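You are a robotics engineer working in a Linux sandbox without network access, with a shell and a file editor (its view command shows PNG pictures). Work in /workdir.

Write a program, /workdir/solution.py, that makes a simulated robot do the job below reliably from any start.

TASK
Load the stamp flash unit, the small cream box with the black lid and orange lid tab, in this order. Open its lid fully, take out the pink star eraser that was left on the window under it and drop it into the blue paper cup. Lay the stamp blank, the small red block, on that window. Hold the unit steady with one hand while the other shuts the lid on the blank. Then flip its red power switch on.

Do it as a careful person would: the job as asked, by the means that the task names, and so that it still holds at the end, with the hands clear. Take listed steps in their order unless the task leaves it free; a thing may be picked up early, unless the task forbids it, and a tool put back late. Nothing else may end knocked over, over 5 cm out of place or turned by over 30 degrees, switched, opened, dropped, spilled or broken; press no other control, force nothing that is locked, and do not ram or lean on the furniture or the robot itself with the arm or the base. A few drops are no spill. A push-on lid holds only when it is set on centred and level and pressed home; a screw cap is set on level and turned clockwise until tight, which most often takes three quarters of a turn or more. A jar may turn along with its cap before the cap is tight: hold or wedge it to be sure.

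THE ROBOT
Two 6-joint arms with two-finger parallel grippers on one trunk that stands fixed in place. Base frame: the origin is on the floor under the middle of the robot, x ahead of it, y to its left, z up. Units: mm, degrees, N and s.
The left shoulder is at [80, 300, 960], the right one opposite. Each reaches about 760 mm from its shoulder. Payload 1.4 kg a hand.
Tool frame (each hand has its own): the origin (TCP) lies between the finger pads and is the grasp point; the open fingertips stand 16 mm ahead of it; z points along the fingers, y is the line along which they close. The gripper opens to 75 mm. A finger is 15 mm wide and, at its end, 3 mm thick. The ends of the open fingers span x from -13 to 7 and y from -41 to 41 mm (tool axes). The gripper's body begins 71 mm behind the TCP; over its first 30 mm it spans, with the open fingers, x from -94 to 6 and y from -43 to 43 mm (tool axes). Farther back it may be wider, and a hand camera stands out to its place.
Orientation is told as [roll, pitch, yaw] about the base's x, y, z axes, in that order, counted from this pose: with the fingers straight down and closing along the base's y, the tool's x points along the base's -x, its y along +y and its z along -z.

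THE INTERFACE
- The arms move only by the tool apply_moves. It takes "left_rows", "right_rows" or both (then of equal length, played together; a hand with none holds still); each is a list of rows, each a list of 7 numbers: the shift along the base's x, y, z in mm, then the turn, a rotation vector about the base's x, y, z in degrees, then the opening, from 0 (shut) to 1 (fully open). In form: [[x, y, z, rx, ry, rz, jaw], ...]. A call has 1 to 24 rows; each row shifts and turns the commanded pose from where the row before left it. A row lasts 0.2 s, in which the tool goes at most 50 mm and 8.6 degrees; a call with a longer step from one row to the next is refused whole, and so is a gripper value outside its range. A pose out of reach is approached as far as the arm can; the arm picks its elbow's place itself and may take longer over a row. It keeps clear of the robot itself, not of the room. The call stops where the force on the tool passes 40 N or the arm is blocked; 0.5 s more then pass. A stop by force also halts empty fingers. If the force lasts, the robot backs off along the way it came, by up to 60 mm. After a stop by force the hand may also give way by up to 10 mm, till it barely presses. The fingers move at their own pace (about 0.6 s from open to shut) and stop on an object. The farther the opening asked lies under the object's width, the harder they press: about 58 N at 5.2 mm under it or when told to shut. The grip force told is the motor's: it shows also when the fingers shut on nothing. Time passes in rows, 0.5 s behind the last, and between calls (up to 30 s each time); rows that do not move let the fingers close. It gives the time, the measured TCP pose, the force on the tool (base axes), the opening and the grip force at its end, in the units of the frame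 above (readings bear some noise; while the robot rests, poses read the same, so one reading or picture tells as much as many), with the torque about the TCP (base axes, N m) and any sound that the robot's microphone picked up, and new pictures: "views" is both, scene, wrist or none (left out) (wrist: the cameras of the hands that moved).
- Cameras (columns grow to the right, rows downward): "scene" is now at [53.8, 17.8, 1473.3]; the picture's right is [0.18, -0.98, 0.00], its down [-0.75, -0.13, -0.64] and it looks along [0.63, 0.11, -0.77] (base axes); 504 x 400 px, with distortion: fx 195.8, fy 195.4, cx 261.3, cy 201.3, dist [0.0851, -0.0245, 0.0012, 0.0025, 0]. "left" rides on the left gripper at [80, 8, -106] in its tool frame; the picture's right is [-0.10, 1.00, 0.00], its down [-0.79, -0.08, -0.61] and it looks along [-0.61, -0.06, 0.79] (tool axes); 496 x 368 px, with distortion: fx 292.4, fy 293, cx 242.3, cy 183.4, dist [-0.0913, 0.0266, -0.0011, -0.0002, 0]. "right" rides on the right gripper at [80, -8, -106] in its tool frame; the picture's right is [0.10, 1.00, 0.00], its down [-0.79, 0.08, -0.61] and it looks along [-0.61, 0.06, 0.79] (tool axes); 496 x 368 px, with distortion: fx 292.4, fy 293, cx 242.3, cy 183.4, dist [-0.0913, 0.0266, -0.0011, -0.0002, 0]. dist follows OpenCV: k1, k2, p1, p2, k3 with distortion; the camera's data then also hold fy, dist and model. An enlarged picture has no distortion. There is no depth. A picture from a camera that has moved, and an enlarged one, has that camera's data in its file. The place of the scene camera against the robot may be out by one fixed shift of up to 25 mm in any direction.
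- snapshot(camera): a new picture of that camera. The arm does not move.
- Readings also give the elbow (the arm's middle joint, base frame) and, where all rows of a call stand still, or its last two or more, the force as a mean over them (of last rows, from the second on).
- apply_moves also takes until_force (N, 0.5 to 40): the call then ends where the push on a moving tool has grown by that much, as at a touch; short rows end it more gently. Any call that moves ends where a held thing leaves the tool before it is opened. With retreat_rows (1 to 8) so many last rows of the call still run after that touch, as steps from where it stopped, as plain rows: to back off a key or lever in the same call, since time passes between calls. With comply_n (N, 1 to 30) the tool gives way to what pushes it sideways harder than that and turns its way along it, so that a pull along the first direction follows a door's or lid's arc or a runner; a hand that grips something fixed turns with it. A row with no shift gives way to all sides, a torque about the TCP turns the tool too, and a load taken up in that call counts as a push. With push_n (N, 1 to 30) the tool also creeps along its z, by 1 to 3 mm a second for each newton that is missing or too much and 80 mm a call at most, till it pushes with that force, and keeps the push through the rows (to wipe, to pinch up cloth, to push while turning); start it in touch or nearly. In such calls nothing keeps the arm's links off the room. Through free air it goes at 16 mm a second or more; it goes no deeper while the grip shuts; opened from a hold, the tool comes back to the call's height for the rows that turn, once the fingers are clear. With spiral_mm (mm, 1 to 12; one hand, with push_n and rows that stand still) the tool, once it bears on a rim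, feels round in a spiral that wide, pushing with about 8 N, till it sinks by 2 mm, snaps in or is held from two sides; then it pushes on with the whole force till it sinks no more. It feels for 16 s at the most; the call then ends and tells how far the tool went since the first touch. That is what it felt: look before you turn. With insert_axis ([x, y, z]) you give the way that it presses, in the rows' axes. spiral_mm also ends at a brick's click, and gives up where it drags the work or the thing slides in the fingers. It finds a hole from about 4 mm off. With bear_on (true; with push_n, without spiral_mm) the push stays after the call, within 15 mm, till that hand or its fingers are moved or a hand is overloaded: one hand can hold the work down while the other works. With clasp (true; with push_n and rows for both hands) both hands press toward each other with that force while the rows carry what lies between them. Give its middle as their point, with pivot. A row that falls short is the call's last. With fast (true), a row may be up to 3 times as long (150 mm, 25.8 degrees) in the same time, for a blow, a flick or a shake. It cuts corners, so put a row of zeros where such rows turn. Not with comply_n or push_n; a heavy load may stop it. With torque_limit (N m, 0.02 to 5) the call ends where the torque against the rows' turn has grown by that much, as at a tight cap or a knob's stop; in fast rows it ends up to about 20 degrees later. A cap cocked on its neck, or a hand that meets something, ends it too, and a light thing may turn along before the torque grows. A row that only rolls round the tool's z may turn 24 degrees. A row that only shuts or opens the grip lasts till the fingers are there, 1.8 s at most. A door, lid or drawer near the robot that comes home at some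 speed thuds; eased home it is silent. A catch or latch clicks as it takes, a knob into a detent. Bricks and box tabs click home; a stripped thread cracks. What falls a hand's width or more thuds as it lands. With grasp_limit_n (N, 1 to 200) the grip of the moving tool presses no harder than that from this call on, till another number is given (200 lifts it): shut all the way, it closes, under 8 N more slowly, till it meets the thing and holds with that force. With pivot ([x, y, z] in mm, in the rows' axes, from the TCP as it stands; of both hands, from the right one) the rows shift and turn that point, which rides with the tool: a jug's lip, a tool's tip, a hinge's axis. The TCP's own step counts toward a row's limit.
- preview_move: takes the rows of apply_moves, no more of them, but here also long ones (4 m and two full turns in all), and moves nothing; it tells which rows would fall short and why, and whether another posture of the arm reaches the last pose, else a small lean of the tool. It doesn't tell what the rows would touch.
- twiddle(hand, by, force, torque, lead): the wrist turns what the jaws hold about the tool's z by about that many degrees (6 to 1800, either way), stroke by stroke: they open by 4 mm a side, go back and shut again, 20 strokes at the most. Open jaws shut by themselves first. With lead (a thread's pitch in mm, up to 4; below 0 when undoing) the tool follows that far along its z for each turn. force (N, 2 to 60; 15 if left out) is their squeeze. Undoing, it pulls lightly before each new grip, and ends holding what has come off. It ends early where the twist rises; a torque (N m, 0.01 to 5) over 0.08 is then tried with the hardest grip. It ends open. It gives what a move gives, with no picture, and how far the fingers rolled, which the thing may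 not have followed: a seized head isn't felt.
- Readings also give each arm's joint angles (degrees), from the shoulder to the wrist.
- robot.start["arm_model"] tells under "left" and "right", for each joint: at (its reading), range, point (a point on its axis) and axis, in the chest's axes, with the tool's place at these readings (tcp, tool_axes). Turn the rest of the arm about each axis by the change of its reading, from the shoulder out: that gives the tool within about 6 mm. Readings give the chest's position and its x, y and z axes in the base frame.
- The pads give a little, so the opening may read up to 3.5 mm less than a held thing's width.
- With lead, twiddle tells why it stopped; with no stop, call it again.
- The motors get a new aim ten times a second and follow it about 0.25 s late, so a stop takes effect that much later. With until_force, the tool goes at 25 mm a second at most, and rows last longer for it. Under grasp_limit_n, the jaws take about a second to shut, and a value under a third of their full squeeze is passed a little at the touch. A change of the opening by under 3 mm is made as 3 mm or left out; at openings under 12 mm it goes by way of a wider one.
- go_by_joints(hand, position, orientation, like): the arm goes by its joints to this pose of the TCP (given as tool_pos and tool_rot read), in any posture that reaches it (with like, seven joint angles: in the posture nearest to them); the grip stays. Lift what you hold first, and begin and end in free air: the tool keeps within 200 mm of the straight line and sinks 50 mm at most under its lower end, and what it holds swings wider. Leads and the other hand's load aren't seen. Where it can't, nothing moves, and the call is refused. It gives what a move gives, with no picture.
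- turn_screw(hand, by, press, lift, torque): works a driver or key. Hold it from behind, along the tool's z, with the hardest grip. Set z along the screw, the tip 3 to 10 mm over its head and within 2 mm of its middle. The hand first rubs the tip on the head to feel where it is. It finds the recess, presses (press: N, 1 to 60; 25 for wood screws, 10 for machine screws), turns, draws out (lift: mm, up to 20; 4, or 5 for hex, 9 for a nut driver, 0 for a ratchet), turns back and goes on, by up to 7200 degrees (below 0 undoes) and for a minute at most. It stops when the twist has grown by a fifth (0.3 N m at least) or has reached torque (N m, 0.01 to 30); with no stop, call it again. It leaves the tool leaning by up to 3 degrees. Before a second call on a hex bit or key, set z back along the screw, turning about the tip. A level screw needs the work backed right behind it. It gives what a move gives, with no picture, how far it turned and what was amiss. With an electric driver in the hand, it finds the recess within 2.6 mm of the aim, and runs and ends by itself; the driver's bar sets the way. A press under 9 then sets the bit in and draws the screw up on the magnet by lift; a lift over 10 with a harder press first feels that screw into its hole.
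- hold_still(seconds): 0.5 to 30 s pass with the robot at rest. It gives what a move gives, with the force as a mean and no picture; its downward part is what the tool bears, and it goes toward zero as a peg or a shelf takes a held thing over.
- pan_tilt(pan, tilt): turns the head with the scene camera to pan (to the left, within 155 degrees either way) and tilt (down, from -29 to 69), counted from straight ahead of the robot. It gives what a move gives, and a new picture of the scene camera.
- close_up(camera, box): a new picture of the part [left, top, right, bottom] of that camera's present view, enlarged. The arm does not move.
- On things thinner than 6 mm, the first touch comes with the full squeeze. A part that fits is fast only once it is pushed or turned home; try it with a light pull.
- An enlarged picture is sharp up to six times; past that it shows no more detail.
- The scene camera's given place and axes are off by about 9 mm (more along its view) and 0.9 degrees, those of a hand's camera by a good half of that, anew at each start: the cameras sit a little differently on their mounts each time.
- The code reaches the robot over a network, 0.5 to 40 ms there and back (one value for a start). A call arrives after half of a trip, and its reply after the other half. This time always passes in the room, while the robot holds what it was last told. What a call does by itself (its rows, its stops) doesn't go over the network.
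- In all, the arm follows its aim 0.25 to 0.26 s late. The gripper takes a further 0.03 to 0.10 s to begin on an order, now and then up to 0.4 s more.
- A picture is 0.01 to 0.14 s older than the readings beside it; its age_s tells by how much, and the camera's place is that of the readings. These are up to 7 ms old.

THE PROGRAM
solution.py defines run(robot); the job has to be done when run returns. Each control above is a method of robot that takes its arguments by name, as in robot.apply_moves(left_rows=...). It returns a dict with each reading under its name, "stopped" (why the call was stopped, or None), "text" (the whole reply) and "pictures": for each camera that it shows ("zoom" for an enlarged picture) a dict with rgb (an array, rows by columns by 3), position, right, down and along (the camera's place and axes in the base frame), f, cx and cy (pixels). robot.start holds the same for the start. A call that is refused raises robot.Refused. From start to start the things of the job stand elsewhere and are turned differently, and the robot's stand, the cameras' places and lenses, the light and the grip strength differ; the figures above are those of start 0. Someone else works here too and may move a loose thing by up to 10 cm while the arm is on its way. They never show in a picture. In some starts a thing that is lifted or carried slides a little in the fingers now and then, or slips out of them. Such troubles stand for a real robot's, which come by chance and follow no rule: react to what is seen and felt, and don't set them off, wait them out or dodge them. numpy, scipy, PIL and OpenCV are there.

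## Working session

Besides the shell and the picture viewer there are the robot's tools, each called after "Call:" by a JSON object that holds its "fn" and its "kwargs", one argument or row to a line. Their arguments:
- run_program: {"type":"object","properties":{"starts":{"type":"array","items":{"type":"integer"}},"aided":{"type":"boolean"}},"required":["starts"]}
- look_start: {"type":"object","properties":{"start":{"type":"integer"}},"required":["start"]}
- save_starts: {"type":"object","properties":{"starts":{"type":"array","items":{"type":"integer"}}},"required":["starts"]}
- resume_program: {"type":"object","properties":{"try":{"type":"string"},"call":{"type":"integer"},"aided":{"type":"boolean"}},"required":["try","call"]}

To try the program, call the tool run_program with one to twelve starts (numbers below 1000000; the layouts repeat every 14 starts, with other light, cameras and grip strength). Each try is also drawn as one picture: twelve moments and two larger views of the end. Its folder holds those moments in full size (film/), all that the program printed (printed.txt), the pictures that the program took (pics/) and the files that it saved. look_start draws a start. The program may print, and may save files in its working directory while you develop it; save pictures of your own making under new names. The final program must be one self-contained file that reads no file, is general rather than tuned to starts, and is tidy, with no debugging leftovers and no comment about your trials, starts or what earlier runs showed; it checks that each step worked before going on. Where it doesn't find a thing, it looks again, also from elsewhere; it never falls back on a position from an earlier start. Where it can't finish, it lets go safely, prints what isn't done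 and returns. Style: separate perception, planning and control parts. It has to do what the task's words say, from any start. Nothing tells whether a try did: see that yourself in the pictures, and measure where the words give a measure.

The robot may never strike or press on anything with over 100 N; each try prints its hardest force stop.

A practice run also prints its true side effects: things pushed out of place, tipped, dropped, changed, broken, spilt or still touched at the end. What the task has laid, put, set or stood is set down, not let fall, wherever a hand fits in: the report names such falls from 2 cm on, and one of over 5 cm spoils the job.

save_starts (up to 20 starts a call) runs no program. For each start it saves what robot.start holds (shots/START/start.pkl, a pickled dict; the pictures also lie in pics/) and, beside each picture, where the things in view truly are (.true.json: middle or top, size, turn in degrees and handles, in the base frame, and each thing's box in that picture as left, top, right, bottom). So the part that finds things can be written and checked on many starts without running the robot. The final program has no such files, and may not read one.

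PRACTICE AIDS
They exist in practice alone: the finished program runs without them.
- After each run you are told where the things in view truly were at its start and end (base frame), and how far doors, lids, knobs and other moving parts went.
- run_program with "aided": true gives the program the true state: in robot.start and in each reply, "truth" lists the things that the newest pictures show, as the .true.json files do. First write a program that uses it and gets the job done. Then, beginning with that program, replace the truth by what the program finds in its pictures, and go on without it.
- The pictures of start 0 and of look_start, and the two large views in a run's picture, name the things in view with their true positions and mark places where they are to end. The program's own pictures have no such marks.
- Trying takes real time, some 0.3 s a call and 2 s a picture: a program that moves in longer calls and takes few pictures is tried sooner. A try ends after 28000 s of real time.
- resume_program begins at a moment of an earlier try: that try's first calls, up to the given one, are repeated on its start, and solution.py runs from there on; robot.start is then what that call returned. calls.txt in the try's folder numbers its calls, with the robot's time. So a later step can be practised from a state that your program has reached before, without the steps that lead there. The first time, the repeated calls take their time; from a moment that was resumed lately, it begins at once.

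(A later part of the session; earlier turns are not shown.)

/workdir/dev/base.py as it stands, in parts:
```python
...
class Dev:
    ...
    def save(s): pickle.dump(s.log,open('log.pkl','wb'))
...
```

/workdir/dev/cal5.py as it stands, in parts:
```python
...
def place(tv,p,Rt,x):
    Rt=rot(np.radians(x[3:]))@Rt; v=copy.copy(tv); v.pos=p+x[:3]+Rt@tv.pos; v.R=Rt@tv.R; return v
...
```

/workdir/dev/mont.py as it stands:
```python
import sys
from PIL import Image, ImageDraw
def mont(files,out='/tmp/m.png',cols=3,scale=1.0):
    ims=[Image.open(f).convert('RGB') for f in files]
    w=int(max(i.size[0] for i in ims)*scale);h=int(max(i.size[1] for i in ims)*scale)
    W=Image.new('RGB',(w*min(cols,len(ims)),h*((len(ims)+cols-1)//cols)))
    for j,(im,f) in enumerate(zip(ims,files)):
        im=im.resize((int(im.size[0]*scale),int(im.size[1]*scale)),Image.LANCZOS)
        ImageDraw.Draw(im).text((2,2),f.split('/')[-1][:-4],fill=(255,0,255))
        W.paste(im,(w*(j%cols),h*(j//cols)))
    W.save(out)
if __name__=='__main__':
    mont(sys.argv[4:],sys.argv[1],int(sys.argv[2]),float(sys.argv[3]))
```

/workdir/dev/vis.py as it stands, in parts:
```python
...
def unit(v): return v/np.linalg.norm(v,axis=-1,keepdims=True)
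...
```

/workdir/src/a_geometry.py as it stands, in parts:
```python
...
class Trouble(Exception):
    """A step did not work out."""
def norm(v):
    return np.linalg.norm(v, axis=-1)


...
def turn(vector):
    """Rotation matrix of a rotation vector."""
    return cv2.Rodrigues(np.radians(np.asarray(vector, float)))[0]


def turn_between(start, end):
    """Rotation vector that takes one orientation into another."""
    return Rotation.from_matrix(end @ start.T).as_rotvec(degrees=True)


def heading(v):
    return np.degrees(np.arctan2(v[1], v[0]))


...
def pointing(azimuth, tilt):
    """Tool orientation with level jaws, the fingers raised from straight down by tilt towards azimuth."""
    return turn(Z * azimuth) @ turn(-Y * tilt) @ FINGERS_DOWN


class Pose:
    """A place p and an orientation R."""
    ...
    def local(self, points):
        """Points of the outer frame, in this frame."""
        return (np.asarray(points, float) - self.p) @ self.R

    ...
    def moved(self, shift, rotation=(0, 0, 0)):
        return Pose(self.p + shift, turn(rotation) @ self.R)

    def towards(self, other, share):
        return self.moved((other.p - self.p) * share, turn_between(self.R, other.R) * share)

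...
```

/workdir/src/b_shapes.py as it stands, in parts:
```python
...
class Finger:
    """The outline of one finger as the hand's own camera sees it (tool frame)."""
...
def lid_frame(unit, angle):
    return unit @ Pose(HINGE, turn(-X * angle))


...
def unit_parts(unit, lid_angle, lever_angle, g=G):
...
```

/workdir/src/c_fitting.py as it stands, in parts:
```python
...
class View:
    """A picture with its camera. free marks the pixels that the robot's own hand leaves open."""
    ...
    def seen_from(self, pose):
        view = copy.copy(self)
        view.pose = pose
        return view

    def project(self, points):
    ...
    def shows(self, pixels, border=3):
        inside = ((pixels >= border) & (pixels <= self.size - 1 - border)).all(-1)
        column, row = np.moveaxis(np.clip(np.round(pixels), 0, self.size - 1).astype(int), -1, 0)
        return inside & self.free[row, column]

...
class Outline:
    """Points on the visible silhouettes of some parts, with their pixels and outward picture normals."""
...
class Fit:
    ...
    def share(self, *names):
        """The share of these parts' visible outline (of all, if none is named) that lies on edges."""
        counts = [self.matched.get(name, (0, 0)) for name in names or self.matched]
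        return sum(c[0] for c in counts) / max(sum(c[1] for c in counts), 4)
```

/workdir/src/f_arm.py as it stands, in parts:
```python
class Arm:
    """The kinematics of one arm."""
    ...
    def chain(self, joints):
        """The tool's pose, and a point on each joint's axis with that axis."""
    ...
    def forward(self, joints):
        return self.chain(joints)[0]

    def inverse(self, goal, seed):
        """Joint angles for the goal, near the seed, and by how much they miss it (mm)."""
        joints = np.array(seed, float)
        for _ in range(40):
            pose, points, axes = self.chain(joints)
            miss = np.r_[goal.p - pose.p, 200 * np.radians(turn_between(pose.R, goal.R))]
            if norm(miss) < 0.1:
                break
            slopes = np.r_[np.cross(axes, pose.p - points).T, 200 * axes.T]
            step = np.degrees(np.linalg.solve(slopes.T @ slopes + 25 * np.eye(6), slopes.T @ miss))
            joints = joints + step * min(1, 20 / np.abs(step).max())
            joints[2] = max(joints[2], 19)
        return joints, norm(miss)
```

```bash
cd /workdir/src; cat > h_control.py <<'EOF'
# ======================================================================================================
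# Control
# ======================================================================================================

FULL_GAP = 75.0


class Rig:
    """The link to the robot. It keeps the newest readings."""

    def __init__(self, robot):
        self.robot, self.state = robot, robot.start

    def call(self, control, **arguments):
        try:
            reply = getattr(self.robot, control)(**arguments)
        except self.robot.Refused as refusal:
            raise Trouble(f"{control} was refused: {refusal}") from refusal
        if "left_tool_pos" in reply:
            self.state = reply
        return reply


class Hand:
    """One arm, moved in true poses. bias (six joint offsets and a shift) tells these from the readings."""

    BIAS_SPREAD = np.array([1.0, 1.0, 1.5, 2.5, 2.5, 3.0, 14, 14, 14])
    BIAS_DRIFT = np.array([0.2, 0.15, 0.2, 0.3, 0.3, 0.4, 0.7, 0.7, 0.7])

    def __init__(self, rig, side):
        self.rig, self.side, self.arm = rig, side, Arm(rig.state, side)
        self.bias, self.covariance = np.zeros(9), np.diag(self.BIAS_SPREAD ** 2)
        self.aim, self.opening, self.last_fix = self.joints, FULL_GAP, self.reading.p
        self.mount = self.reading.inverse() @ View(rig.state["pictures"][side]).pose

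    def read(self, name):
        return np.array(self.rig.state[f"{self.side}_{name}"], float)

    @property
    def reading(self):
        return Pose(self.read("tool_pos"), Rotation.from_euler("xyz", self.read("tool_rot"), degrees=True).as_matrix() @ FINGERS_DOWN)

    @property
    def joints(self):
        return self.read("joint angles")[Arm.JOINTS]

    @property
    def gap(self):
        return float(self.read("finger_gap"))

    @property
    def pose(self):
        return self.pose_with(self.bias)

    def pose_with(self, bias):
        reading, joints = self.reading, self.joints
        plain, true = self.arm.forward(joints), self.arm.forward(joints + bias[:6])
        return Pose(reading.p + true.p - plain.p + bias[6:], true.R @ plain.R.T @ reading.R)

    def pose_at(self, joints):
        return self.arm.forward(joints + self.bias[:6]).moved(self.bias[6:])

    def joints_for(self, goal, seed=None, margin=1.0):
        """The motor angles that bring the tool to the goal, or None."""
        seed = self.arm.seed(goal) if seed is None else seed + self.bias[:6]
        joints, miss = self.arm.inverse(goal.moved(-self.bias[6:]), seed)
        joints = joints - self.bias[:6]
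        inside = (joints > self.arm.limits[:, 0] + margin).all() and (joints < self.arm.limits[:, 1] - margin).all()
        return joints if miss < 1 and inside and joints[2] > 17 + margin else None

    def play(self, rows, **options):
        """Runs rows of shifts and turns; tells why they were cut short, if they were."""
        jaw = float(np.clip(self.opening / FULL_GAP, 0, 1))
        rows = [[*map(float, row), jaw] for row in rows]
        for first in range(0, len(rows), 24):
            reply = self.rig.call("apply_moves", **{f"{self.side}_rows": rows[first:first + 24]}, **options)
            stop = reply["stopped"] or next((f"{key}: {reply[key]}" for key in reply if key.startswith(f"{self.side} hand")), None)
            if stop:
                self.aim = self.joints
                return stop
        return None

    def run(self, route, pace, **options):
        """Runs through a list of motor angles, easing in and out, at up to pace mm a row, and comes to rest."""
        route = np.array([self.aim, *route])
        fine = np.vstack([np.linspace(a, b, 6, endpoint=False) for a, b in zip(route, route[1:])] + [route[-1:]])
        poses = [self.arm.forward(joints) for joints in fine]
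        effort = np.cumsum([0] + [max(norm(b.p - a.p) / pace, norm(turn_between(a.R, b.R)) / min(6.5, pace / 2.5), 1e-6)
                                  for a, b in zip(poses, poses[1:])])
        count = int(np.ceil(effort[-1])) + 1
        speeds = np.minimum(np.minimum(np.arange(count), np.arange(count)[::-1]) + 0.5, 1)
        marks = np.r_[0, np.cumsum(speeds)] / speeds.sum() * effort[-1]
        poses = [self.arm.forward(np.array([np.interp(mark, effort, angles) for angles in fine.T])) for mark in marks]
        self.aim = route[-1]
        rows = [np.r_[b.p - a.p, turn_between(a.R, b.R)] for a, b in zip(poses, poses[1:])]
        return self.play(rows + [np.zeros(6)] * 2, **options)

    def follow(self, poses, pace=10.0, **options):
        """Moves on straight lines through the poses."""
        route, joints, before = [], self.aim, self.pose_at(self.aim)
        for pose in poses:
            pieces = int(max(norm(pose.p - before.p) / 30, norm(turn_between(before.R, pose.R)) / 12)) + 1
            for piece in range(1, pieces + 1):
                joints = self.joints_for(before.towards(pose, piece / pieces), joints, margin=0)
                if joints is None:
                    raise Trouble(f"the {self.side} hand cannot reach {np.round(pose.p)}")
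                route.append(joints)
            before = pose
        return self.run(route, pace, **options)

    def trim(self, goal, tolerance=1.5, rounds=4):
        """Takes out what friction and sag leave between the tool and the goal (in free air)."""
        joints = self.joints_for(goal, self.aim, margin=0)
        if joints is not None and norm(self.pose_at(self.aim).p - goal.p) > 0.5:
            self.run([joints], 10.0)
        for _ in range(rounds):
            shift, rotation = goal.p - self.pose.p, turn_between(self.pose.R, goal.R)
            if norm(shift) < tolerance or norm(shift) > 20:
                break
            self.play([np.r_[shift, rotation * min(0.7, 4 / max(norm(rotation), 1e-6))] * 0.4] * 2 + [np.zeros(6)])

    def set_gap(self, gap, **options):
        self.opening = gap
        self.play([np.zeros(6)], **options)
        self.play([np.zeros(6)])

    def look(self):
        """A picture of the hand's camera, posed in the tool frame, with the fingers masked."""
        view = View(self.rig.call("snapshot", camera=self.side)["pictures"][self.side]).seen_from(self.mount)
        view.free = finger_free_pixels(view, self.gap)
        return view

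    def calibrate_mount(self):
        view = View(self.rig.call("snapshot", camera=self.side)["pictures"][self.side]).seen_from(self.mount)
        fingers = [Finger(side, self.gap) for side in (-1, 1)]
        fit = Fit(lambda x: (view.seen_from(self.mount.moved(x[:3], x[3:])), fingers), [5, 4, 5, 0.35, 0.35, 0.35], 30, 2.0)
        if fit.share() > 0.75:
            self.mount = self.mount.moved(fit.x[:3], fit.x[3:])
        return fit

    def fix(self, parts, extra_spread=(), view=None):
        """Fits the bias, and any further parameters of parts(x), to a picture of the hand's camera."""
        view = view or self.look()
        drift = self.BIAS_DRIFT * (1 + norm(self.reading.p - self.last_fix) / 100)
        root = np.diag(np.r_[np.zeros(9), extra_spread])
        root[:9, :9] = np.linalg.cholesky(self.covariance + np.diag(drift ** 2))
        fit = Fit(lambda x: (view.seen_from(self.pose_with(self.bias + x[:9]) @ self.mount), parts(x[9:])), root, 60)
        if fit.share() > 0.5:
            self.bias, self.covariance, self.last_fix = self.bias + fit.x[:9], fit.covariance[:9, :9], self.reading.p
        return fit


def finger_free_pixels(view, gap):
    mask = np.zeros(view.free.shape, np.uint8)
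    shapes = [Finger(side, gap).place(Finger.SHADOW) for side in (-1, 1)]
    for shape in shapes + [[(6.5, -62, -60), (6.5, 62, -60), (6.5, 62, -120), (6.5, -62, -120)]]:
        cv2.fillPoly(mask, [np.round(view.project(shape)).astype(np.int32)], 1)
    return cv2.dilate(mask, np.ones((9, 9), np.uint8)) == 0


EOF
python3 - <<'EOF'
s=open('f_arm.py').read()
s=s.replace('''    def inverse(self, goal, seed):''','''    def azimuth(self, point):
        """The heading of the arm's plane when the tool is at that point."""
        return heading(np.asarray(point) - self.points[0])

    def seed(self, goal):
        return np.array([self.azimuth(goal.p) * self.axes[0, 2], 35, 60, 35, 90, 0])

    def inverse(self, goal, seed):''')
open('f_arm.py','w').write(s)
EOF
cd ../dev; cat > rec.py <<'EOF'


# ---- development recorder (not part of the final program)
import pickle as _pickle, time as _time
np.set_printoptions(suppress=True, precision=1, linewidth=200)
class _Rec:
    def __init__(s, robot):
        s._r=robot; s.start=robot.start; s.Refused=robot.Refused; s.log=[('start',{},robot.start)]; s.T={}; s._t(robot.start)
    def _t(s,r):
        for t in r.get('truth',[]): s.T[t['name']]=t
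    def __getattr__(s,n):
        f=getattr(s._r,n)
        def g(**k):
            r=f(**k); s.log.append((n,k,r)); s._t(r); return r
        return g
_notes=[]; _rec=None
def note(*a): _notes.append(f'[{len(_rec.log)-1}] '+' '.join(str(x) for x in a))
_run=run
def run(robot):
    global _rec
    _rec=_Rec(robot)
    try: _run(_rec)
    finally:
        _pickle.dump(_rec.log,open('log.pkl','wb')); open('notes.txt','w').write('\n'.join(_notes)+'\n')
def _draw(view,parts,name):
    im=cv2.resize(view.rgb,None,fx=2,fy=2,interpolation=cv2.INTER_CUBIC); o=Outline(view,parts,3)
    for p,s in zip(o.pixels,view.shows(o.pixels)): cv2.circle(im,tuple(np.round(p*2+.5).astype(int)),1,(0,255,0) if s else (255,0,255),-1)
    cv2.imwrite(name,im[...,::-1])
EOF
cat > e3.py <<'EOF'
def fork_pose(unit,a,depth,hand):
    lid=lid_frame(unit,a); p=lid.at((-64+depth-16,-114,1.5))
    R=lid.R@np.array([[0,1,0],[0,0,1],[1,0,0]]).T
    yaw=np.clip(hand.arm.azimuth(p)-unit.yaw,-15,15)
    return Pose(p,turn(Z*yaw)@turn(unit.R[:,1]*14*np.cos(np.radians(a)))@R)
def run(robot):
    rig=Rig(robot); L,Rh=Hand(rig,'left'),Hand(rig,'right'); T=robot.T
    c=T['stamp flash unit']['centre']; unit=Pose((c[0],c[1],880),turn(Z*-45))
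    scene=View(rig.call('pan_tilt',pan=float(heading(unit.p)),tilt=42.)['pictures']['scene'])
    def zoom(P,half):
        u,v=scene.project(P); h=half*scene.focal[0]/norm(P-scene.pose.p)
        rig.call('close_up',camera='scene',box=[int(u-h),int(v-h*.8),int(u+h),int(v+h*.8)])
    def st(h,tag,goal=None):
        e='' if goal is None else unit.R.T@(h.pose.p-goal.p)
        note(tag,h.side,unit.local(h.pose.p),e,'F',unit.R.T@h.read('ft_force'),'gap',h.gap,'lid',T['flash unit lid']['now'],T['stamp flash unit']['centre'],rig.state['stopped'],[(k,v) for k,v in rig.state.items() if 'hand' in k or 'sound' in k or 'heard' in k])
    def fix(h,a):
        v=h.look(); p0=h.pose
        f=h.fix(lambda x:unit_parts(unit,a+x[0],-24),[3],v); note('fix',h.side,h.bias,'d',h.pose.p-p0.p,turn_between(p0.R,h.pose.R),'lid',a+f.x[9:],round(f.score),round(f.share(),2))
        _draw(v.seen_from(h.pose@h.mount),unit_parts(unit,a+f.x[9],-24),f'fix{len(robot.log)-1:03d}.png')
    for h in (L,Rh):
        s=SIDES[h.side]; h.follow([h.pose.moved(Z*85)],30)
        g=Pose((360,s*400,1080),pointing(s*18,45)); h.run([h.joints_for(g)],35); st(h,'park',g)
        f=h.calibrate_mount(); note('mount',f.x,f.share())
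    park=L.aim
    zoom(unit.at((0,0,60)),190)
    p=unit.at((-150,-50,170)); g=Pose(p,pointing(L.arm.azimuth(p),38)); L.run([L.joints_for(g)],30); st(L,'look',g); fix(L,0)
    g=fork_pose(unit,0,-45,L); L.run([L.joints_for(g.moved(Z*25))],25); fix(L,0)
    L.opening=32; L.follow([g]); L.trim(g); st(L,'pre',g); fix(L,0); L.trim(g); st(L,'pre',g)
    g=fork_pose(unit,0,18,L); L.follow([g],6,views='both'); st(L,'in',g); fix(L,0); zoom(unit.at((0,0,100)),200)
    for a in range(5,51,5):
        g=fork_pose(unit,a,18,L); L.follow([g],6,views='wrist' if a%10 else 'scene'); st(L,f'arc {a}',g)
    zoom(unit.at((0,0,100)),200)
    L.set_gap(70,views='scene'); st(L,'open'); rig.call('hold_still',seconds=1.5); rig.call('snapshot',camera='scene'); st(L,'open'); L.set_gap(32)
    for a in (60,70,80,90,95,100,105,108):
        g=fork_pose(unit,a,18,L); L.follow([g],6,views='wrist'); st(L,f'arc {a}',g)
    g=fork_pose(unit,102,18,L); L.follow([g],6); L.set_gap(45); g=fork_pose(unit,102,-50,L); L.follow([g],8,views='wrist'); st(L,'out',g); L.set_gap(75); fix(L,100)
    for (u,v,z,t) in ((-120,-40,190,40),(-70,-25,150,50),(-40,-10,125,55)):
        p=unit.at((u,v,z)); g=Pose(p,pointing(L.arm.azimuth(p),t)); L.follow([g],20); st(L,'look',g); fix(L,100)
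    zoom(unit.at((0,0,100)),200)
    L.follow([L.pose.moved((-80,30,50))],20); L.run([park],30)
    zoom(unit.at((0,0,110)),230); zoom(unit.at((0,0,80)),90)
    for (u,v,z,t) in ((-20,-200,160,40),(-20,-110,150,55)):
        p=unit.at((u,v,z)); g=Pose(p,pointing(Rh.arm.azimuth(p),t)); Rh.run([Rh.joints_for(g)],30); st(Rh,'look',g); fix(Rh,100)
EOF
cat ../src/{a_*,b_*,c_*,f_*,h_*}.py e3.py rec.py > ../solution.py
```

```text
(no output)
```

Call:
{"fn": "run_program", "kwargs": {
  "starts": [0],
  "aided": true
}}

```text
start 0: the program ran to its end; ended at 96 s after 67 calls; force stops 0; side effects: none; picture: runs/006_start0/film.png
truly, at the start (base frame, mm): flash unit lid middle [683.0, 113.0, 991.0], turned to -0.0 degrees (shut 0.0, open 100.0); treat cup middle [503.0, -138.0, 915.0], turned -123.0 degrees; stamp blank middle [491.0, 156.0, 891.0], turned -154.0 degrees; stamp flash unit middle [670.0, 100.0, 931.0], turned -45.0 degrees; stamp flash unit power switch middle [547.0, 76.0, 916.0], turned to -0.0 degrees (shut 0.0, open 48.0); bunting flag middle [525.0, -270.0, 880.0], its own corners [[460.0, -215.0, 880.0], [460.0, -325.0, 880.0], [590.0, -325.0, 880.0], [590.0, -215.0, 880.0]], 100% lying open; sign pouch middle [524.0, 544.0, 882.0], turned -93.0 degrees; heat bench ribbon spool drawer middle [631.0, -198.0, 759.0], slid to 0.0 (shut 0.0, open 315.0); mini notebook drawer middle [631.0, 468.0, 759.0], slid to 0.0 (shut 0.0, open 315.0); presser foot middle [710.0, -176.0, 995.0], slid to 30.0 (shut 0.0, open 30.0); tacker handwheel middle [700.0, -473.0, 1085.0], turned to 0.0 degrees (shut 0.0, open 360.0); thread reel middle [700.0, -340.0, 1154.0], turned -90.0 degrees; stamp flash unit flash button middle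 [674.0, 5.0, 964.0], slid to -0.0 (shut 0.0, open 3.0); laminator middle [760.0, 540.0, 960.0], turned -90.0 degrees
truly, at the end (base frame, mm): flash unit lid middle [739.0, 169.0, 1055.0], turned to 100.0 degrees (shut 0.0, open 100.0); star eraser middle [670.0, 102.0, 967.0], turned -90.0 degrees; treat cup middle [503.0, -138.0, 915.0], turned -123.0 degrees; stamp blank middle [491.0, 156.0, 891.0], turned -154.0 degrees; flash window top [672.0, 102.0, 960.0], turned -45.0 degrees; stamp flash unit middle [670.0, 100.0, 931.0], turned -45.0 degrees; stamp flash unit power switch middle [547.0, 76.0, 916.0], turned to -0.0 degrees (shut 0.0, open 48.0); stamp flash unit flash button middle [674.0, 5.0, 964.0], slid to -0.0 (shut 0.0, open 3.0); presser foot middle [710.0, -176.0, 995.0], slid to 30.0 (shut 0.0, open 30.0); sign pouch middle [524.0, 544.0, 882.0], turned -93.0 degrees; sign pouch middle [520.0, 550.0, 881.0], turned -91.0 degrees; bunting flag middle [525.0, -270.0, 880.0], its own corners [[460.0, -215.0, 880.0], [460.0, -325.0, 880.0], [590.0, -325.0, 880.0], [590.0, -215.0, 880.0]], 100% lying open; laminator power switch middle [630.0, 575.0, 934.0], turned to -0.0 degrees (shut 0.0, open 48.0); heat bench ribbon spool drawer middle [631.0, -198.0, 759.0], slid to 0.0 (shut 0.0, open 315.0); stamp flash unit cord middle [936.0, 107.0, 927.0]; bar tack machine sew button middle [632.0, -340.0, 934.0], slid to -0.0 (shut 0.0, open 3.0)
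truly, parts that move: flash unit lid turns from 0 (shut) to 100 (open) degrees: -0 at the start, -0 to 100 on the way, 100 at the end; stamp flash unit power switch turns from 0 (shut) to 48 (open) degrees: -0 at the start, -0 to -0 on the way, -0 at the end; heat bench ribbon spool drawer slides from 0 (shut) to 315 (open) mm: 0 at the start, 0 to 0 on the way, 0 at the end; mini notebook drawer slides from 0 (shut) to 315 (open) mm: 0 at the start, 0 to 0 on the way, 0 at the end; presser foot slides from 0 (shut) to 30 (open) mm: 30 at the start, 30 to 30 on the way, 30 at the end; tacker handwheel turns from 0 (shut) to 360 (open) degrees: 0 at the start, 0 to 0 on the way, 0 at the end; stamp flash unit flash button slides from 0 (shut) to 3 (open) mm: -0 at the start, -0 to -0 on the way, -0 at the end; laminator power switch turns from 0 (shut) to 48 (open) degrees: -0 at the start, -0 to -0 on the way, -0 at the end
```

```bash
cd /workdir; cut -c1-230 runs/006_start0/notes.txt; python3 dev/mont.py /tmp/a.png 4 0.45 runs/006_start0/fix*.png;  python3 dev/mont.py /tmp/b.png 3 1 $(ls runs/006_start0/pics/*zoom.png | tail -5)
```

```text
[3] park left [-431.8   -6.4  200. ] [-0.5  0.6  0. ] F [1.8 1.4 2.2] gap 75.0 lid -0.0 [670.0, 100.0, 931.0] None []
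[4] mount [-3.9  3.8  3.4  0.2  0.1 -0.2] 0.9827586206896551
[6] park right [ 133.8 -571.2  199.2] [-0.6  1.6 -0.8] F [2.1 1.9 2.5] gap 75.0 lid -0.0 [670.0, 100.0, 931.0] None []
[7] mount [-1.5  4.5  0.8 -0.4 -0.1  0.1] 0.9741379310344828
[9] look left [-152.9  -51.1  172.1] [-2.9 -1.1  2.1] F [-3.4 -2.4 -2.2] gap 75.0 lid -0.0 [670.0, 100.0, 931.0] None []
[10] fix left [-0.4 -0.4 -0.4 -1.1 -2.7  3.5 -9.1  9.2 -3.9] d [-7.1  1.1  4.2] [-4.6 -0.6  1.4] lid [0.1] 167 0.8
[12] fix left [-0.5 -0.3 -0.4 -0.5 -2.6  3.5 -8.3  9.5 -2.8] d [ 0.8  1.7 -2.1] [0.2 0.6 0.2] lid [-0.3] 86 0.68
[15] pre left [-125.2  -29.8  111.3] [-0.2 -0.8 -0.2] F [-1.1 -0.1  0.2] gap 31.5 lid -0.0 [670.0, 100.0, 931.0] None []
[16] fix left [-0.5 -0.3 -0.4 -0.3 -2.6  3.2 -8.   9.  -1.7] d [ 0.3 -0.3  0.9] [ 0.2  0.  -0.1] lid [-0.3] 77 0.7
[17] pre left [-124.7  -29.8  112.3] [ 0.3 -0.8  0.8] F [-1.1  0.3  1.4] gap 31.5 lid -0.0 [670.0, 100.0, 931.0] None []
[18] in left [-63.  -30.4 109.6] [-1.  -1.4 -1.9] F [-3.1 -1.1  1.3] gap 31.5 lid -0.0 [670.0, 100.0, 931.0] None []
[19] fix left [-0.7 -0.3 -0.4 -0.1 -2.8  3.  -7.7  8.9 -1.5] d [ 0.3  1.2 -0.6] [ 0.2  0.1 -0. ] lid [-0.2] 58 0.79
[21] arc 5 left [-61.6 -29.1 110.3] [  0.4  -0.7 -11.1] F [ 0.3  0.3 -1.9] gap 31.5 lid -0.0 [670.0, 100.0, 931.0] None []
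[22] arc 10 left [-62.4 -27.9 115.6] [ -0.4  -0.9 -15.7] F [ 0.7 -0.7 -2.2] gap 31.5 lid -0.0 [670.0, 100.0, 931.0] None []
[23] arc 15 left [-63.2 -27.3 116.2] [ -1.2  -2.6 -24.8] F [-0.3 -0.6 -2.8] gap 31.7 lid -0.0 [670.0, 100.0, 931.0] None []
[24] arc 20 left [-64.6 -27.1 116. ] [ -2.6  -5.4 -34.3] F [-1.  -0.7 -4.6] gap 31.7 lid 0.3 [670.0, 100.0, 931.0] None []
[25] arc 25 left [-64.9 -26.2 121.4] [ -2.9  -8.6 -38.1] F [-0.9 -2.2 -4.7] gap 31.9 lid 3.0 [670.0, 100.0, 931.0] None []
[26] arc 30 left [-64.6 -24.5 129.7] [ -2.6 -11.5 -38.6] F [-3.5 -2.8 -4.3] gap 31.9 lid 7.5 [670.0, 100.0, 931.0] None []
[27] arc 35 left [-63.6 -22.4 137.5] [ -1.6 -14.9 -39.1] F [-3.5 -2.7 -2.4] gap 32.1 lid 11.6 [670.0, 100.0, 931.0] None []
[28] arc 40 left [-64.  -20.2 145. ] [ -2.  -18.8 -39.5] F [-4.9 -5.6 -3.6] gap 32.3 lid 15.7 [670.0, 100.0, 931.0] None []
[29] arc 45 left [-61.3 -15.7 160.8] [  0.7 -21.1 -30.8] F [ 1.  -0.1 -0.6] gap 31.7 lid 24.1 [670.0, 100.0, 931.0] stopped in row 5 (left hand): the held thing left the tool; the commanded pose is now the measured one [('stopped 
[30] arc 50 left [-60.7   4.2 191.7] [ 1.3 -8.7 -6.6] F [-5.7 -4.9 -1.7] gap 31.7 lid 40.8 [670.0, 100.0, 931.0] None []
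[33] open left [-61.8   7.7 193.2]  F [-2.6 -2.9 -0.6] gap 69.9 lid 34.1 [670.0, 100.0, 931.0] None []
[35] open left [-61.7   7.8 193.2]  F [-3.1 -2.8 -1.2] gap 69.9 lid 34.1 [670.0, 100.0, 931.0] None []
[38] arc 60 left [-60.4  22.9 209. ] [ 1.6 -6.4 -0.5] F [-3.2 -4.5 -1.1] gap 31.9 lid 53.4 [670.0, 100.0, 931.0] None []
[39] arc 70 left [-60.2  42.5 218.5] [ 1.8 -4.9  0.9] F [-3.1 -3.3 -2.1] gap 31.9 lid 64.7 [670.0, 100.0, 931.0] None []
[40] arc 80 left [-60.6  62.8 224.3] [ 1.4 -3.9  1.8] F [-4.7 -4.7 -0.8] gap 31.9 lid 75.5 [670.0, 100.0, 931.0] None []
[41] arc 90 left [-60.1  84.3 227.1] [ 1.9 -2.2  3.1] F [-4.3 -4.5 -0.8] gap 31.9 lid 86.4 [670.0, 100.0, 931.0] None []
[42] arc 95 left [-61.5  94.7 227.7] [ 0.5 -1.7  4.2] F [-3.7 -5.9 -0.7] gap 31.9 lid 91.7 [670.0, 100.0, 931.0] None []
[43] arc 100 left [-61.5 106.5 227.6] [0.5 0.2 5.6] F [-2.6 -4.2 -1.2] gap 31.9 lid 97.3 [670.0, 100.0, 931.0] None []
[44] arc 105 left [-60.3 112.6 227. ] [ 1.7 -3.4  7.3] F [-4.7 -6.2 -1. ] gap 31.9 lid 100.0 [670.0, 100.0, 931.0] None []
[45] arc 108 left [-58.4 113.2 226.5] [ 3.6 -8.5  8.6] F [-5.  -6.4 -1.3] gap 31.9 lid 100.0 [670.0, 100.0, 931.0] None []
[49] out left [-126.5  115.5  218.6] [ 3.5  5.3 -2.6] F [ 3.6  3.  -0.3] gap 44.8 lid 100.0 [670.0, 100.0, 931.0] None []
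[52] fix left [-0.5 -0.2 -0.5 -0.3 -3.6  3.  -7.4 10.3 -1.3] d [-0.7 -3.  -0.1] [ 0.1 -0.1 -1.1] lid [99.5] 49 0.94
[53] look left [-120.5  -36.3  198.2] [-0.5  3.7  8.2] F [3.1 2.1 3.5] gap 74.9 lid 100.0 [670.0, 100.0, 931.0] None []
[54] fix left [-0.3 -0.  -0.7 -0.6 -2.9  3.5 -8.5 10.7 -1.9] d [0.8 0.4 0.3] [ 0.1 -0.5  0.8] lid [99.9] 190 0.95
[55] look left [-70.4 -19.3 152.7] [-0.4  5.7  2.7] F [3.5 2.6 1.4] gap 74.9 lid 100.0 [670.0, 100.0, 931.0] None []
[56] fix left [-0.5  0.  -0.7 -0.5 -2.7  3.4 -8.5 10.2 -2. ] d [ 0.5  1.5 -0.8] [0.2 0.  0.2] lid [99.7] 157 0.91
[57] look left [-41.7  -4.9 137.6] [-1.7  5.1 12.6] F [0.3 0.6 1.7] gap 74.9 lid 100.0 [670.0, 100.0, 931.0] None []
[58] fix left [-0.5  0.1 -0.7 -0.7 -2.6  3.2 -9.1 10.1 -2.1] d [-0.1  0.1 -0.6] [ 0.2 -0.1 -0.1] lid [99.6] 137 0.88
[64] look right [ -17.9 -200.9  161.7] [ 2.1 -0.9  1.7] F [-1.  -6.2 -3. ] gap 75.0 lid 100.0 [670.0, 100.0, 931.0] None []
[65] fix right [-0.2  0.4  0.6  1.7 -0.2 -1.1  6.4 -2.3  1.9] d [ 1.1 -7.8 -8.6] [-1.8  2.   0.8] lid [99.7] 185 0.88
[66] look right [ -19.2 -111.1  154.9] [ 0.8 -1.1  4.9] F [0.4 0.9 1.7] gap 75.0 lid 100.0 [670.0, 100.0, 931.0] None []
[67] fix right [-0.3  0.4  0.6  1.9 -0.3 -1.4  6.6 -1.4  1.4] d [ 0.4 -0.3 -1.8] [-0.3  0.1  0.1] lid [100.6] 181 0.9
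```

View /tmp/a.png

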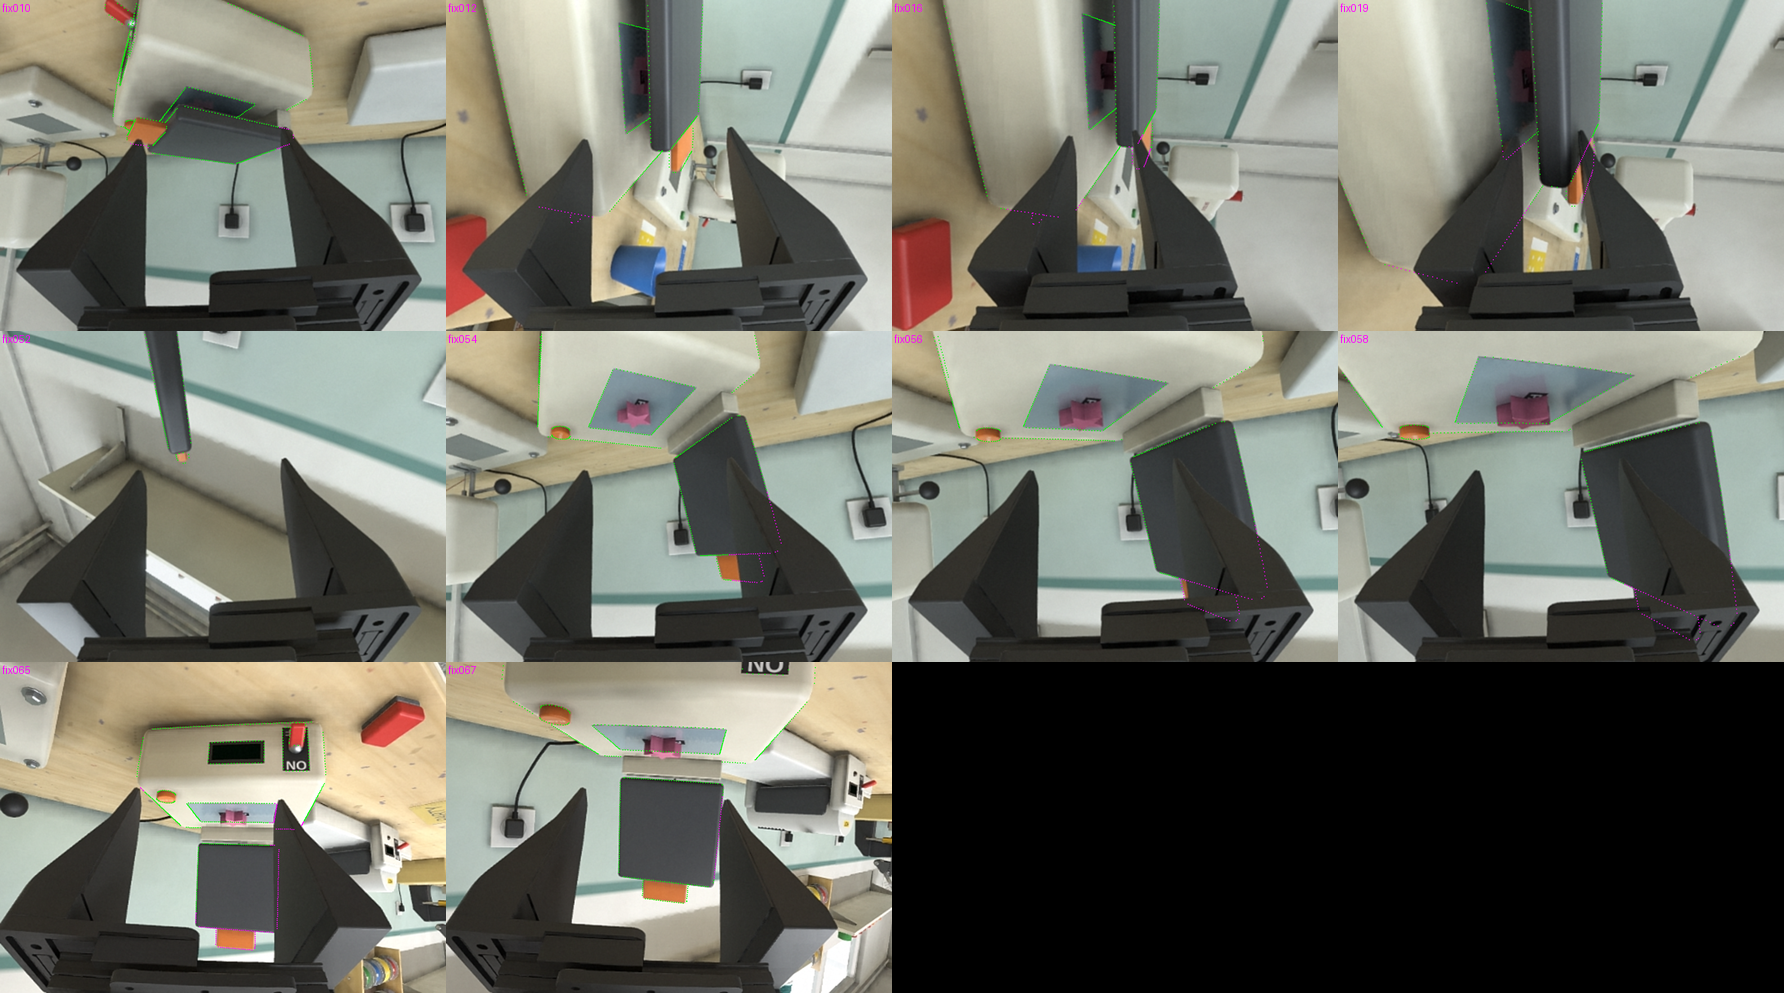

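View /tmp/b.png

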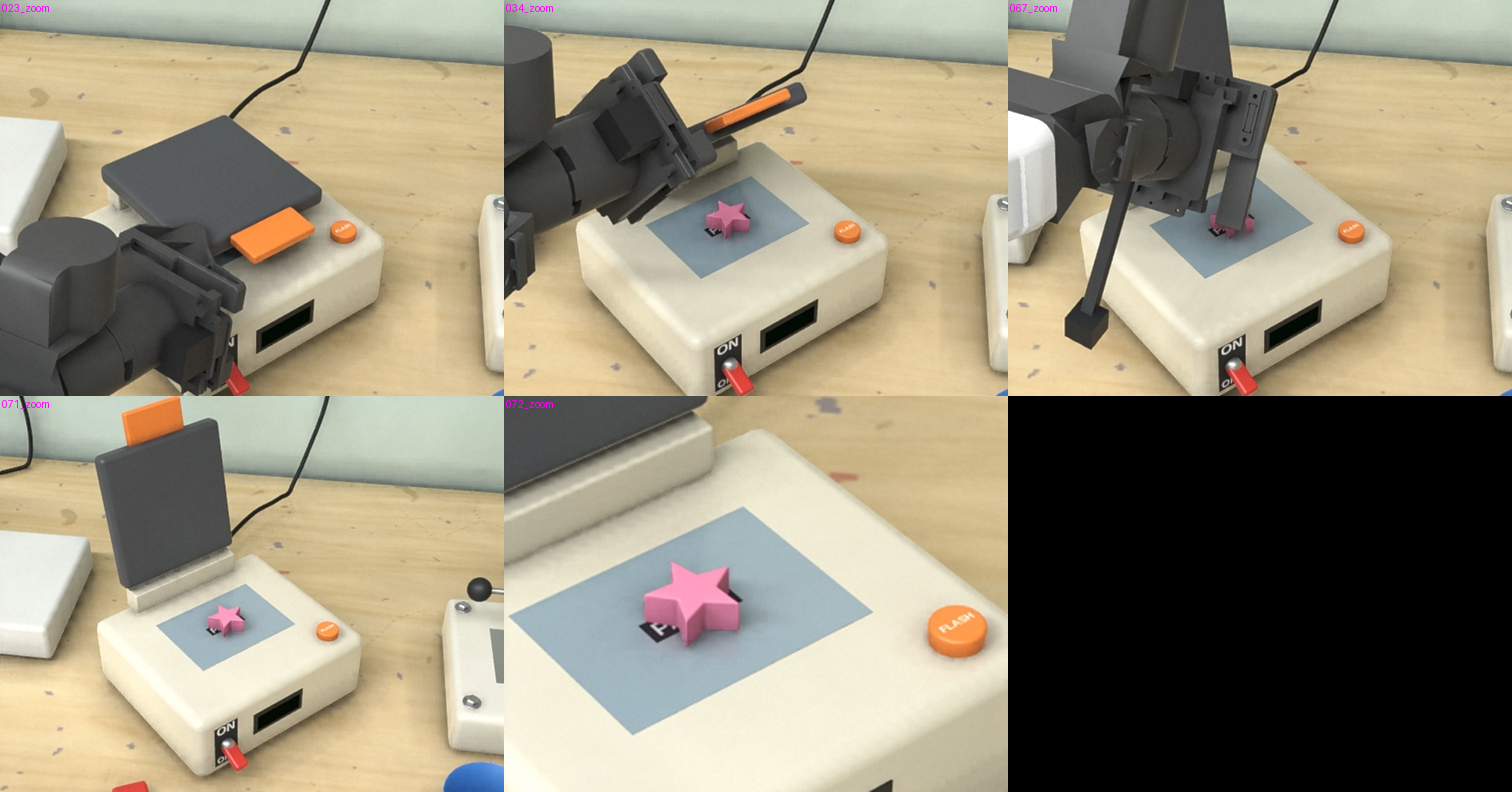

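```bash
cd /workdir/dev; cat > lib.py <<'EOF'
import glob,pickle,sys,os
for f in sorted(glob.glob('/workdir/src/[a-z]_*.py')): exec(compile(open(f).read(),f,'exec'))
np.set_printoptions(suppress=True, precision=1, linewidth=220)
from PIL import Image
def load(run): return pickle.load(open(glob.glob(f'/workdir/runs/{run}*')[0]+'/log.pkl','rb'))
def rpose(r,h): return Pose(r[h+'_tool_pos'],Rotation.from_euler('xyz',r[h+'_tool_rot'],degrees=True).as_matrix()@FINGERS_DOWN)
def draw(view,parts,scale=1):
    im=cv2.resize(view.rgb,None,fx=scale,fy=scale,interpolation=cv2.INTER_CUBIC); o=Outline(view,parts,3)
    for p,s in zip(o.pixels,view.shows(o.pixels)): cv2.circle(im,tuple(np.round((p+.5)*scale-.5).astype(int)),1 if scale>1 else 0,(0,255,0) if s else (255,0,255),-1)
    return im
def sheet(ims,cols,out='/tmp/a.png',w=None):
    h0,w0=ims[0].shape[:2]
    if w: h0,w0=int(h0*w/w0),w
    ims=[cv2.resize(i,(w0,h0),interpolation=cv2.INTER_AREA) for i in ims]
    while len(ims)%cols: ims.append(ims[0]*0)
    Image.fromarray(np.vstack([np.hstack(ims[k:k+cols]) for k in range(0,len(ims),cols)])).save(out)
EOF
cat > an1.py <<'EOF'
from lib import *
log=load(sys.argv[1]); h=sys.argv[2]; a=Arm(log[0][2],h); cmd=rpose(log[0][2],h)
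for i,(n,k,r) in enumerate(log):
    if n=='apply_moves' and h+'_rows' in k:
        for row in k[h+'_rows']: cmd=cmd.moved(row[:3],row[3:6])
        q=np.array(r[h+'_joint angles'])[Arm.JOINTS]
        if r['stopped']: cmd=rpose(r,h); print(r['stopped'])
        qc=a.inverse(cmd,q)[0]; pose,P,A=a.chain(q)
        tau=np.cross(A,pose.p-P)@np.array(r[h+'_ft_force'])/1000+A@np.array(r[h+'_wrist_torque'])
        if int(sys.argv[3])<=i<=int(sys.argv[4]): print(i,'dq',qc-q,'tau',np.array2string(-tau,precision=2),'F',r[h+'_ft_force'],'dp',cmd.p-pose.p)
EOF
python3 an1.py 006 left 1 58
```

```text
2 dq [ 0.1 -0.5 -0.9  0.4 -0.  -0. ] tau [-0.08 -0.98 -0.68  0.13  0.04 -0.03] F [-0.2, -0.3, -3.2] dp [ 2.2 -0.3  6.1]
3 dq [-0.2 -0.5  0.5 -0.6 -0.6 -0.1] tau [-0.26  0.38  1.09  0.7   0.1  -0.06] F [2.3, -0.3, 2.2] dp [-0.1 -0.6  0.7]
9 dq [ 0.1  0.8 -0.8  0.   0.1  0.1] tau [-0.22 -0.69 -1.46 -1.2   0.09 -0.01] F [-4.1, 0.7, -2.2] dp [ 2.9 -1.4 -2.1]
11 dq [ 0.1 -0.7  0.1 -0.2 -0.2 -0.3] tau [ 0.66 -0.37  0.46  0.07 -0.18 -0.  ] F [3.4, 0.4, -0.3] dp [-0.9 -0.8  6.2]
13 dq [ 0.3  0.4  0.3 -0.2 -0.  -0.1] tau [ 0.2   0.77  0.73  0.35 -0.09  0.04] F [0.4, 0.2, 1.7] dp [-1.2 -2.1 -4.6]
14 dq [ 0.1  0.4  0.   0.3  0.  -0.1] tau [ 0.23  1.17  0.93  0.51 -0.08  0.09] F [-0.1, 0.5, 2.4] dp [-0.4 -1.  -5.2]
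15 dq [ 0.1  0.5 -0.   0.2 -0.  -0.1] tau [ 0.19  0.16 -0.1   0.02 -0.04  0.01] F [-0.8, 0.7, 0.2] dp [ 0.1 -0.7 -4.9]
17 dq [ 0.   0.5  0.1  0.  -0.1  0. ] tau [ 0.43  0.67  0.35  0.22 -0.16  0.02] F [-0.6, 1.0, 1.4] dp [-0.2 -0.3 -5.3]
18 dq [ 0.2  0.5 -0.6  0.8  0.4  0.2] tau [ 0.14  0.9  -0.04  0.19 -0.05  0.07] F [-3.0, 1.4, 1.3] dp [ 0.9 -1.4 -3.6]
21 dq [ 0.1 -0.9 -0.7  1.7 -0.   0.4] tau [ 0.05 -1.   -0.68 -0.34  0.01 -0.05] F [0.4, 0.0, -1.9] dp [-0.3 -0.8  6.6]
22 dq [ 0.  -0.9 -0.6  0.6 -0.2  0.4] tau [-0.55 -1.16 -0.83 -0.4   0.18 -0.08] F [0.0, -1.0, -2.2] dp [ 0.4 -1.2 10.3]
23 dq [-0.1 -1.2 -0.8 -0.3 -0.1  0.1] tau [-0.21 -1.45 -1.25 -0.58  0.04 -0.04] F [-0.6, -0.2, -2.8] dp [ 2.2 -0.7 19.4]
24 dq [-0.3 -1.5 -1.2 -1.3 -0.   0.2] tau [-0.05 -2.41 -2.2  -1.03 -0.05 -0.09] F [-1.2, 0.2, -4.6] dp [ 5.2  1.2 29.4]
25 dq [-0.5 -1.4 -1.9 -1.2  0.2  0.1] tau [-0.84 -2.41 -2.34 -1.08  0.2  -0.16] F [-2.2, -0.9, -4.7] dp [ 7.8  3.1 33.4]
26 dq [-0.5 -1.1 -1.6 -2.5  0.8  0. ] tau [-0.57 -2.11 -2.73 -1.3   0.15 -0.11] F [-4.5, 0.5, -4.3] dp [ 9.2  4.6 34. ]
27 dq [-0.7 -0.8 -1.8 -2.6  1.3  0.1] tau [-0.53 -1.05 -1.86 -0.9   0.16 -0.02] F [-4.4, 0.6, -2.4] dp [11.2  8.1 33.8]
28 dq [-0.8 -0.5 -2.1 -3.2  1.9  0.1] tau [-1.72 -1.58 -2.89 -1.46  0.57 -0.15] F [-7.4, -0.5, -3.6] dp [13.9 10.5 34.6]
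stopped in row 5 (left hand): the held thing left the tool; the commanded pose is now the measured one
29 dq [ 0.   0.  -0.1  0.1 -0.1  0.1] tau [-0.35 -0.37 -0.12 -0.03  0.09 -0.01] F [0.6, -0.8, -0.6] dp [ 0.  -0.6  0.3]
30 dq [-0.5  0.2 -0.9 -0.7  1.   0. ] tau [-1.   -0.18 -1.8  -0.96  0.39 -0.16] F [-7.5, 0.5, -1.7] dp [5.5 7.  7.5]
32 dq [-0.4  0.2 -0.7 -0.3 -0.   0. ] tau [-0.64  0.31 -1.05 -0.57  0.26 -0.08] F [-5.9, 0.6, -0.6] dp [3.5 3.4 5.1]
33 dq [-0.4  0.2 -0.7 -0.3 -0.   0. ] tau [-0.79  0.08 -0.76 -0.4   0.28 -0.05] F [-3.9, -0.2, -0.6] dp [3.5 3.4 5.1]
36 dq [-0.6  0.2 -0.7 -0.2  0.4 -0.1] tau [-1.04 -0.47 -1.27 -0.68  0.37 -0.14] F [-4.2, -0.5, -1.5] dp [4.4 6.6 4.7]
37 dq [-0.6  0.2 -0.7 -0.2  0.4 -0.1] tau [-1.1  -0.04 -0.97 -0.57  0.4  -0.11] F [-4.4, -0.5, -0.7] dp [4.4 6.6 4.7]
38 dq [-0.6  0.4 -0.5 -0.1 -0.2 -0.1] tau [-1.3  -0.02 -1.12 -0.62  0.4  -0.11] F [-5.4, -0.9, -1.1] dp [3.4 5.  0.3]
39 dq [-0.6  0.4 -0.1 -0.7 -0.6  0.1] tau [-0.64 -0.68 -1.47 -0.79  0.25 -0.07] F [-4.5, -0.1, -2.1] dp [ 2.7  4.4 -0.9]
40 dq [-0.6  0.5  0.1 -1.1 -1.1  0.4] tau [-0.78  0.49 -0.91 -0.5   0.42 -0.06] F [-6.6, 0.0, -0.8] dp [ 1.9  2.9 -1.9]
41 dq [-0.5  0.4  0.6 -1.6 -1.4  0.3] tau [-0.71  0.38 -0.86 -0.48  0.46 -0.09] F [-6.2, -0.1, -0.8] dp [ 0.6  2.1 -2.5]
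42 dq [-0.4  0.7  0.5 -1.9 -1.3  0.5] tau [-1.66  0.46 -0.88 -0.51  0.73 -0.2 ] F [-6.8, -1.6, -0.7] dp [ 1.2  1.  -4.5]
43 dq [-0.3  0.6  0.5 -1.4 -1.6  0.6] tau [-1.17 -0.05 -0.85 -0.41  0.57 -0.09] F [-4.8, -1.1, -1.2] dp [-0.1 -0.5 -5.7]
44 dq [-0.5  0.9  0.4 -1.8 -1.1  0.9] tau [-1.27  0.53 -0.86 -0.38  0.76 -0.11] F [-7.7, -1.0, -1.0] dp [ 1.5  2.4 -7.1]
45 dq [-0.7  0.9  0.8 -2.1  0.3  0.5] tau [-1.4   0.35 -1.02 -0.46  0.92 -0.15] F [-8.1, -1.0, -1.3] dp [ 3.4  8.  -8.5]
46 dq [-0.1 -0.9  2.1 -0.3 -0.1 -0.5] tau [-0.14 -1.44 -0.08 -0.   -0.26  0.08] F [5.9, -0.8, -1.0] dp [-4.2  1.3 -5.6]
47 dq [-0.1 -0.8  1.5 -1.  -0.8  0.2] tau [ 0.31 -0.96 -1.06 -0.46  0.16  0.  ] F [-2.3, 0.9, -2.1] dp [-4.2 -0.9  0.9]
48 dq [-0.1 -0.8  1.5 -1.  -0.9  0.2] tau [ 0.5  -0.86 -0.16 -0.05 -0.23  0.07] F [2.8, 0.5, -0.8] dp [-4.3 -1.2  0.9]
49 dq [-0.4 -0.7  1.5 -1.9 -2.   0.7] tau [ 0.01 -0.84  0.26  0.06 -0.4   0.08] F [4.7, -0.4, -0.3] dp [-5.9 -1.7  2.4]
50 dq [-0.3 -0.7  1.4 -1.4 -1.7  0.4] tau [ 0.5  -1.2   0.03 -0.04 -0.48  0.13] F [4.8, 0.5, -0.9] dp [-5.6 -1.8  1.3]
51 dq [-0.3 -0.7  1.4 -1.4 -1.7  0.4] tau [ 0.28 -0.26  0.91  0.38 -0.49  0.1 ] F [5.6, 0.1, 0.8] dp [-5.6 -1.8  1.3]
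53 dq [ 0.  -1.4  4.2 -2.3 -1.2  0.5] tau [ 0.11  1.29  1.46  1.16 -0.04  0.08] F [3.7, -0.7, 3.5] dp [-2.  -3.3 -8.4]
55 dq [ 0.1 -0.8  1.8 -1.  -1.6  0. ] tau [ 0.42  0.44  1.11  0.97 -0.12  0.02] F [4.3, -0.6, 1.4] dp [-3.7 -4.7 -2.6]
57 dq [ 0.1  0.2  1.9 -1.3 -1.7  0.1] tau [ 0.28  0.94  0.75  0.34 -0.11 -0.02] F [0.6, 0.2, 1.7] dp [ -2.5  -5.7 -13. ]
```

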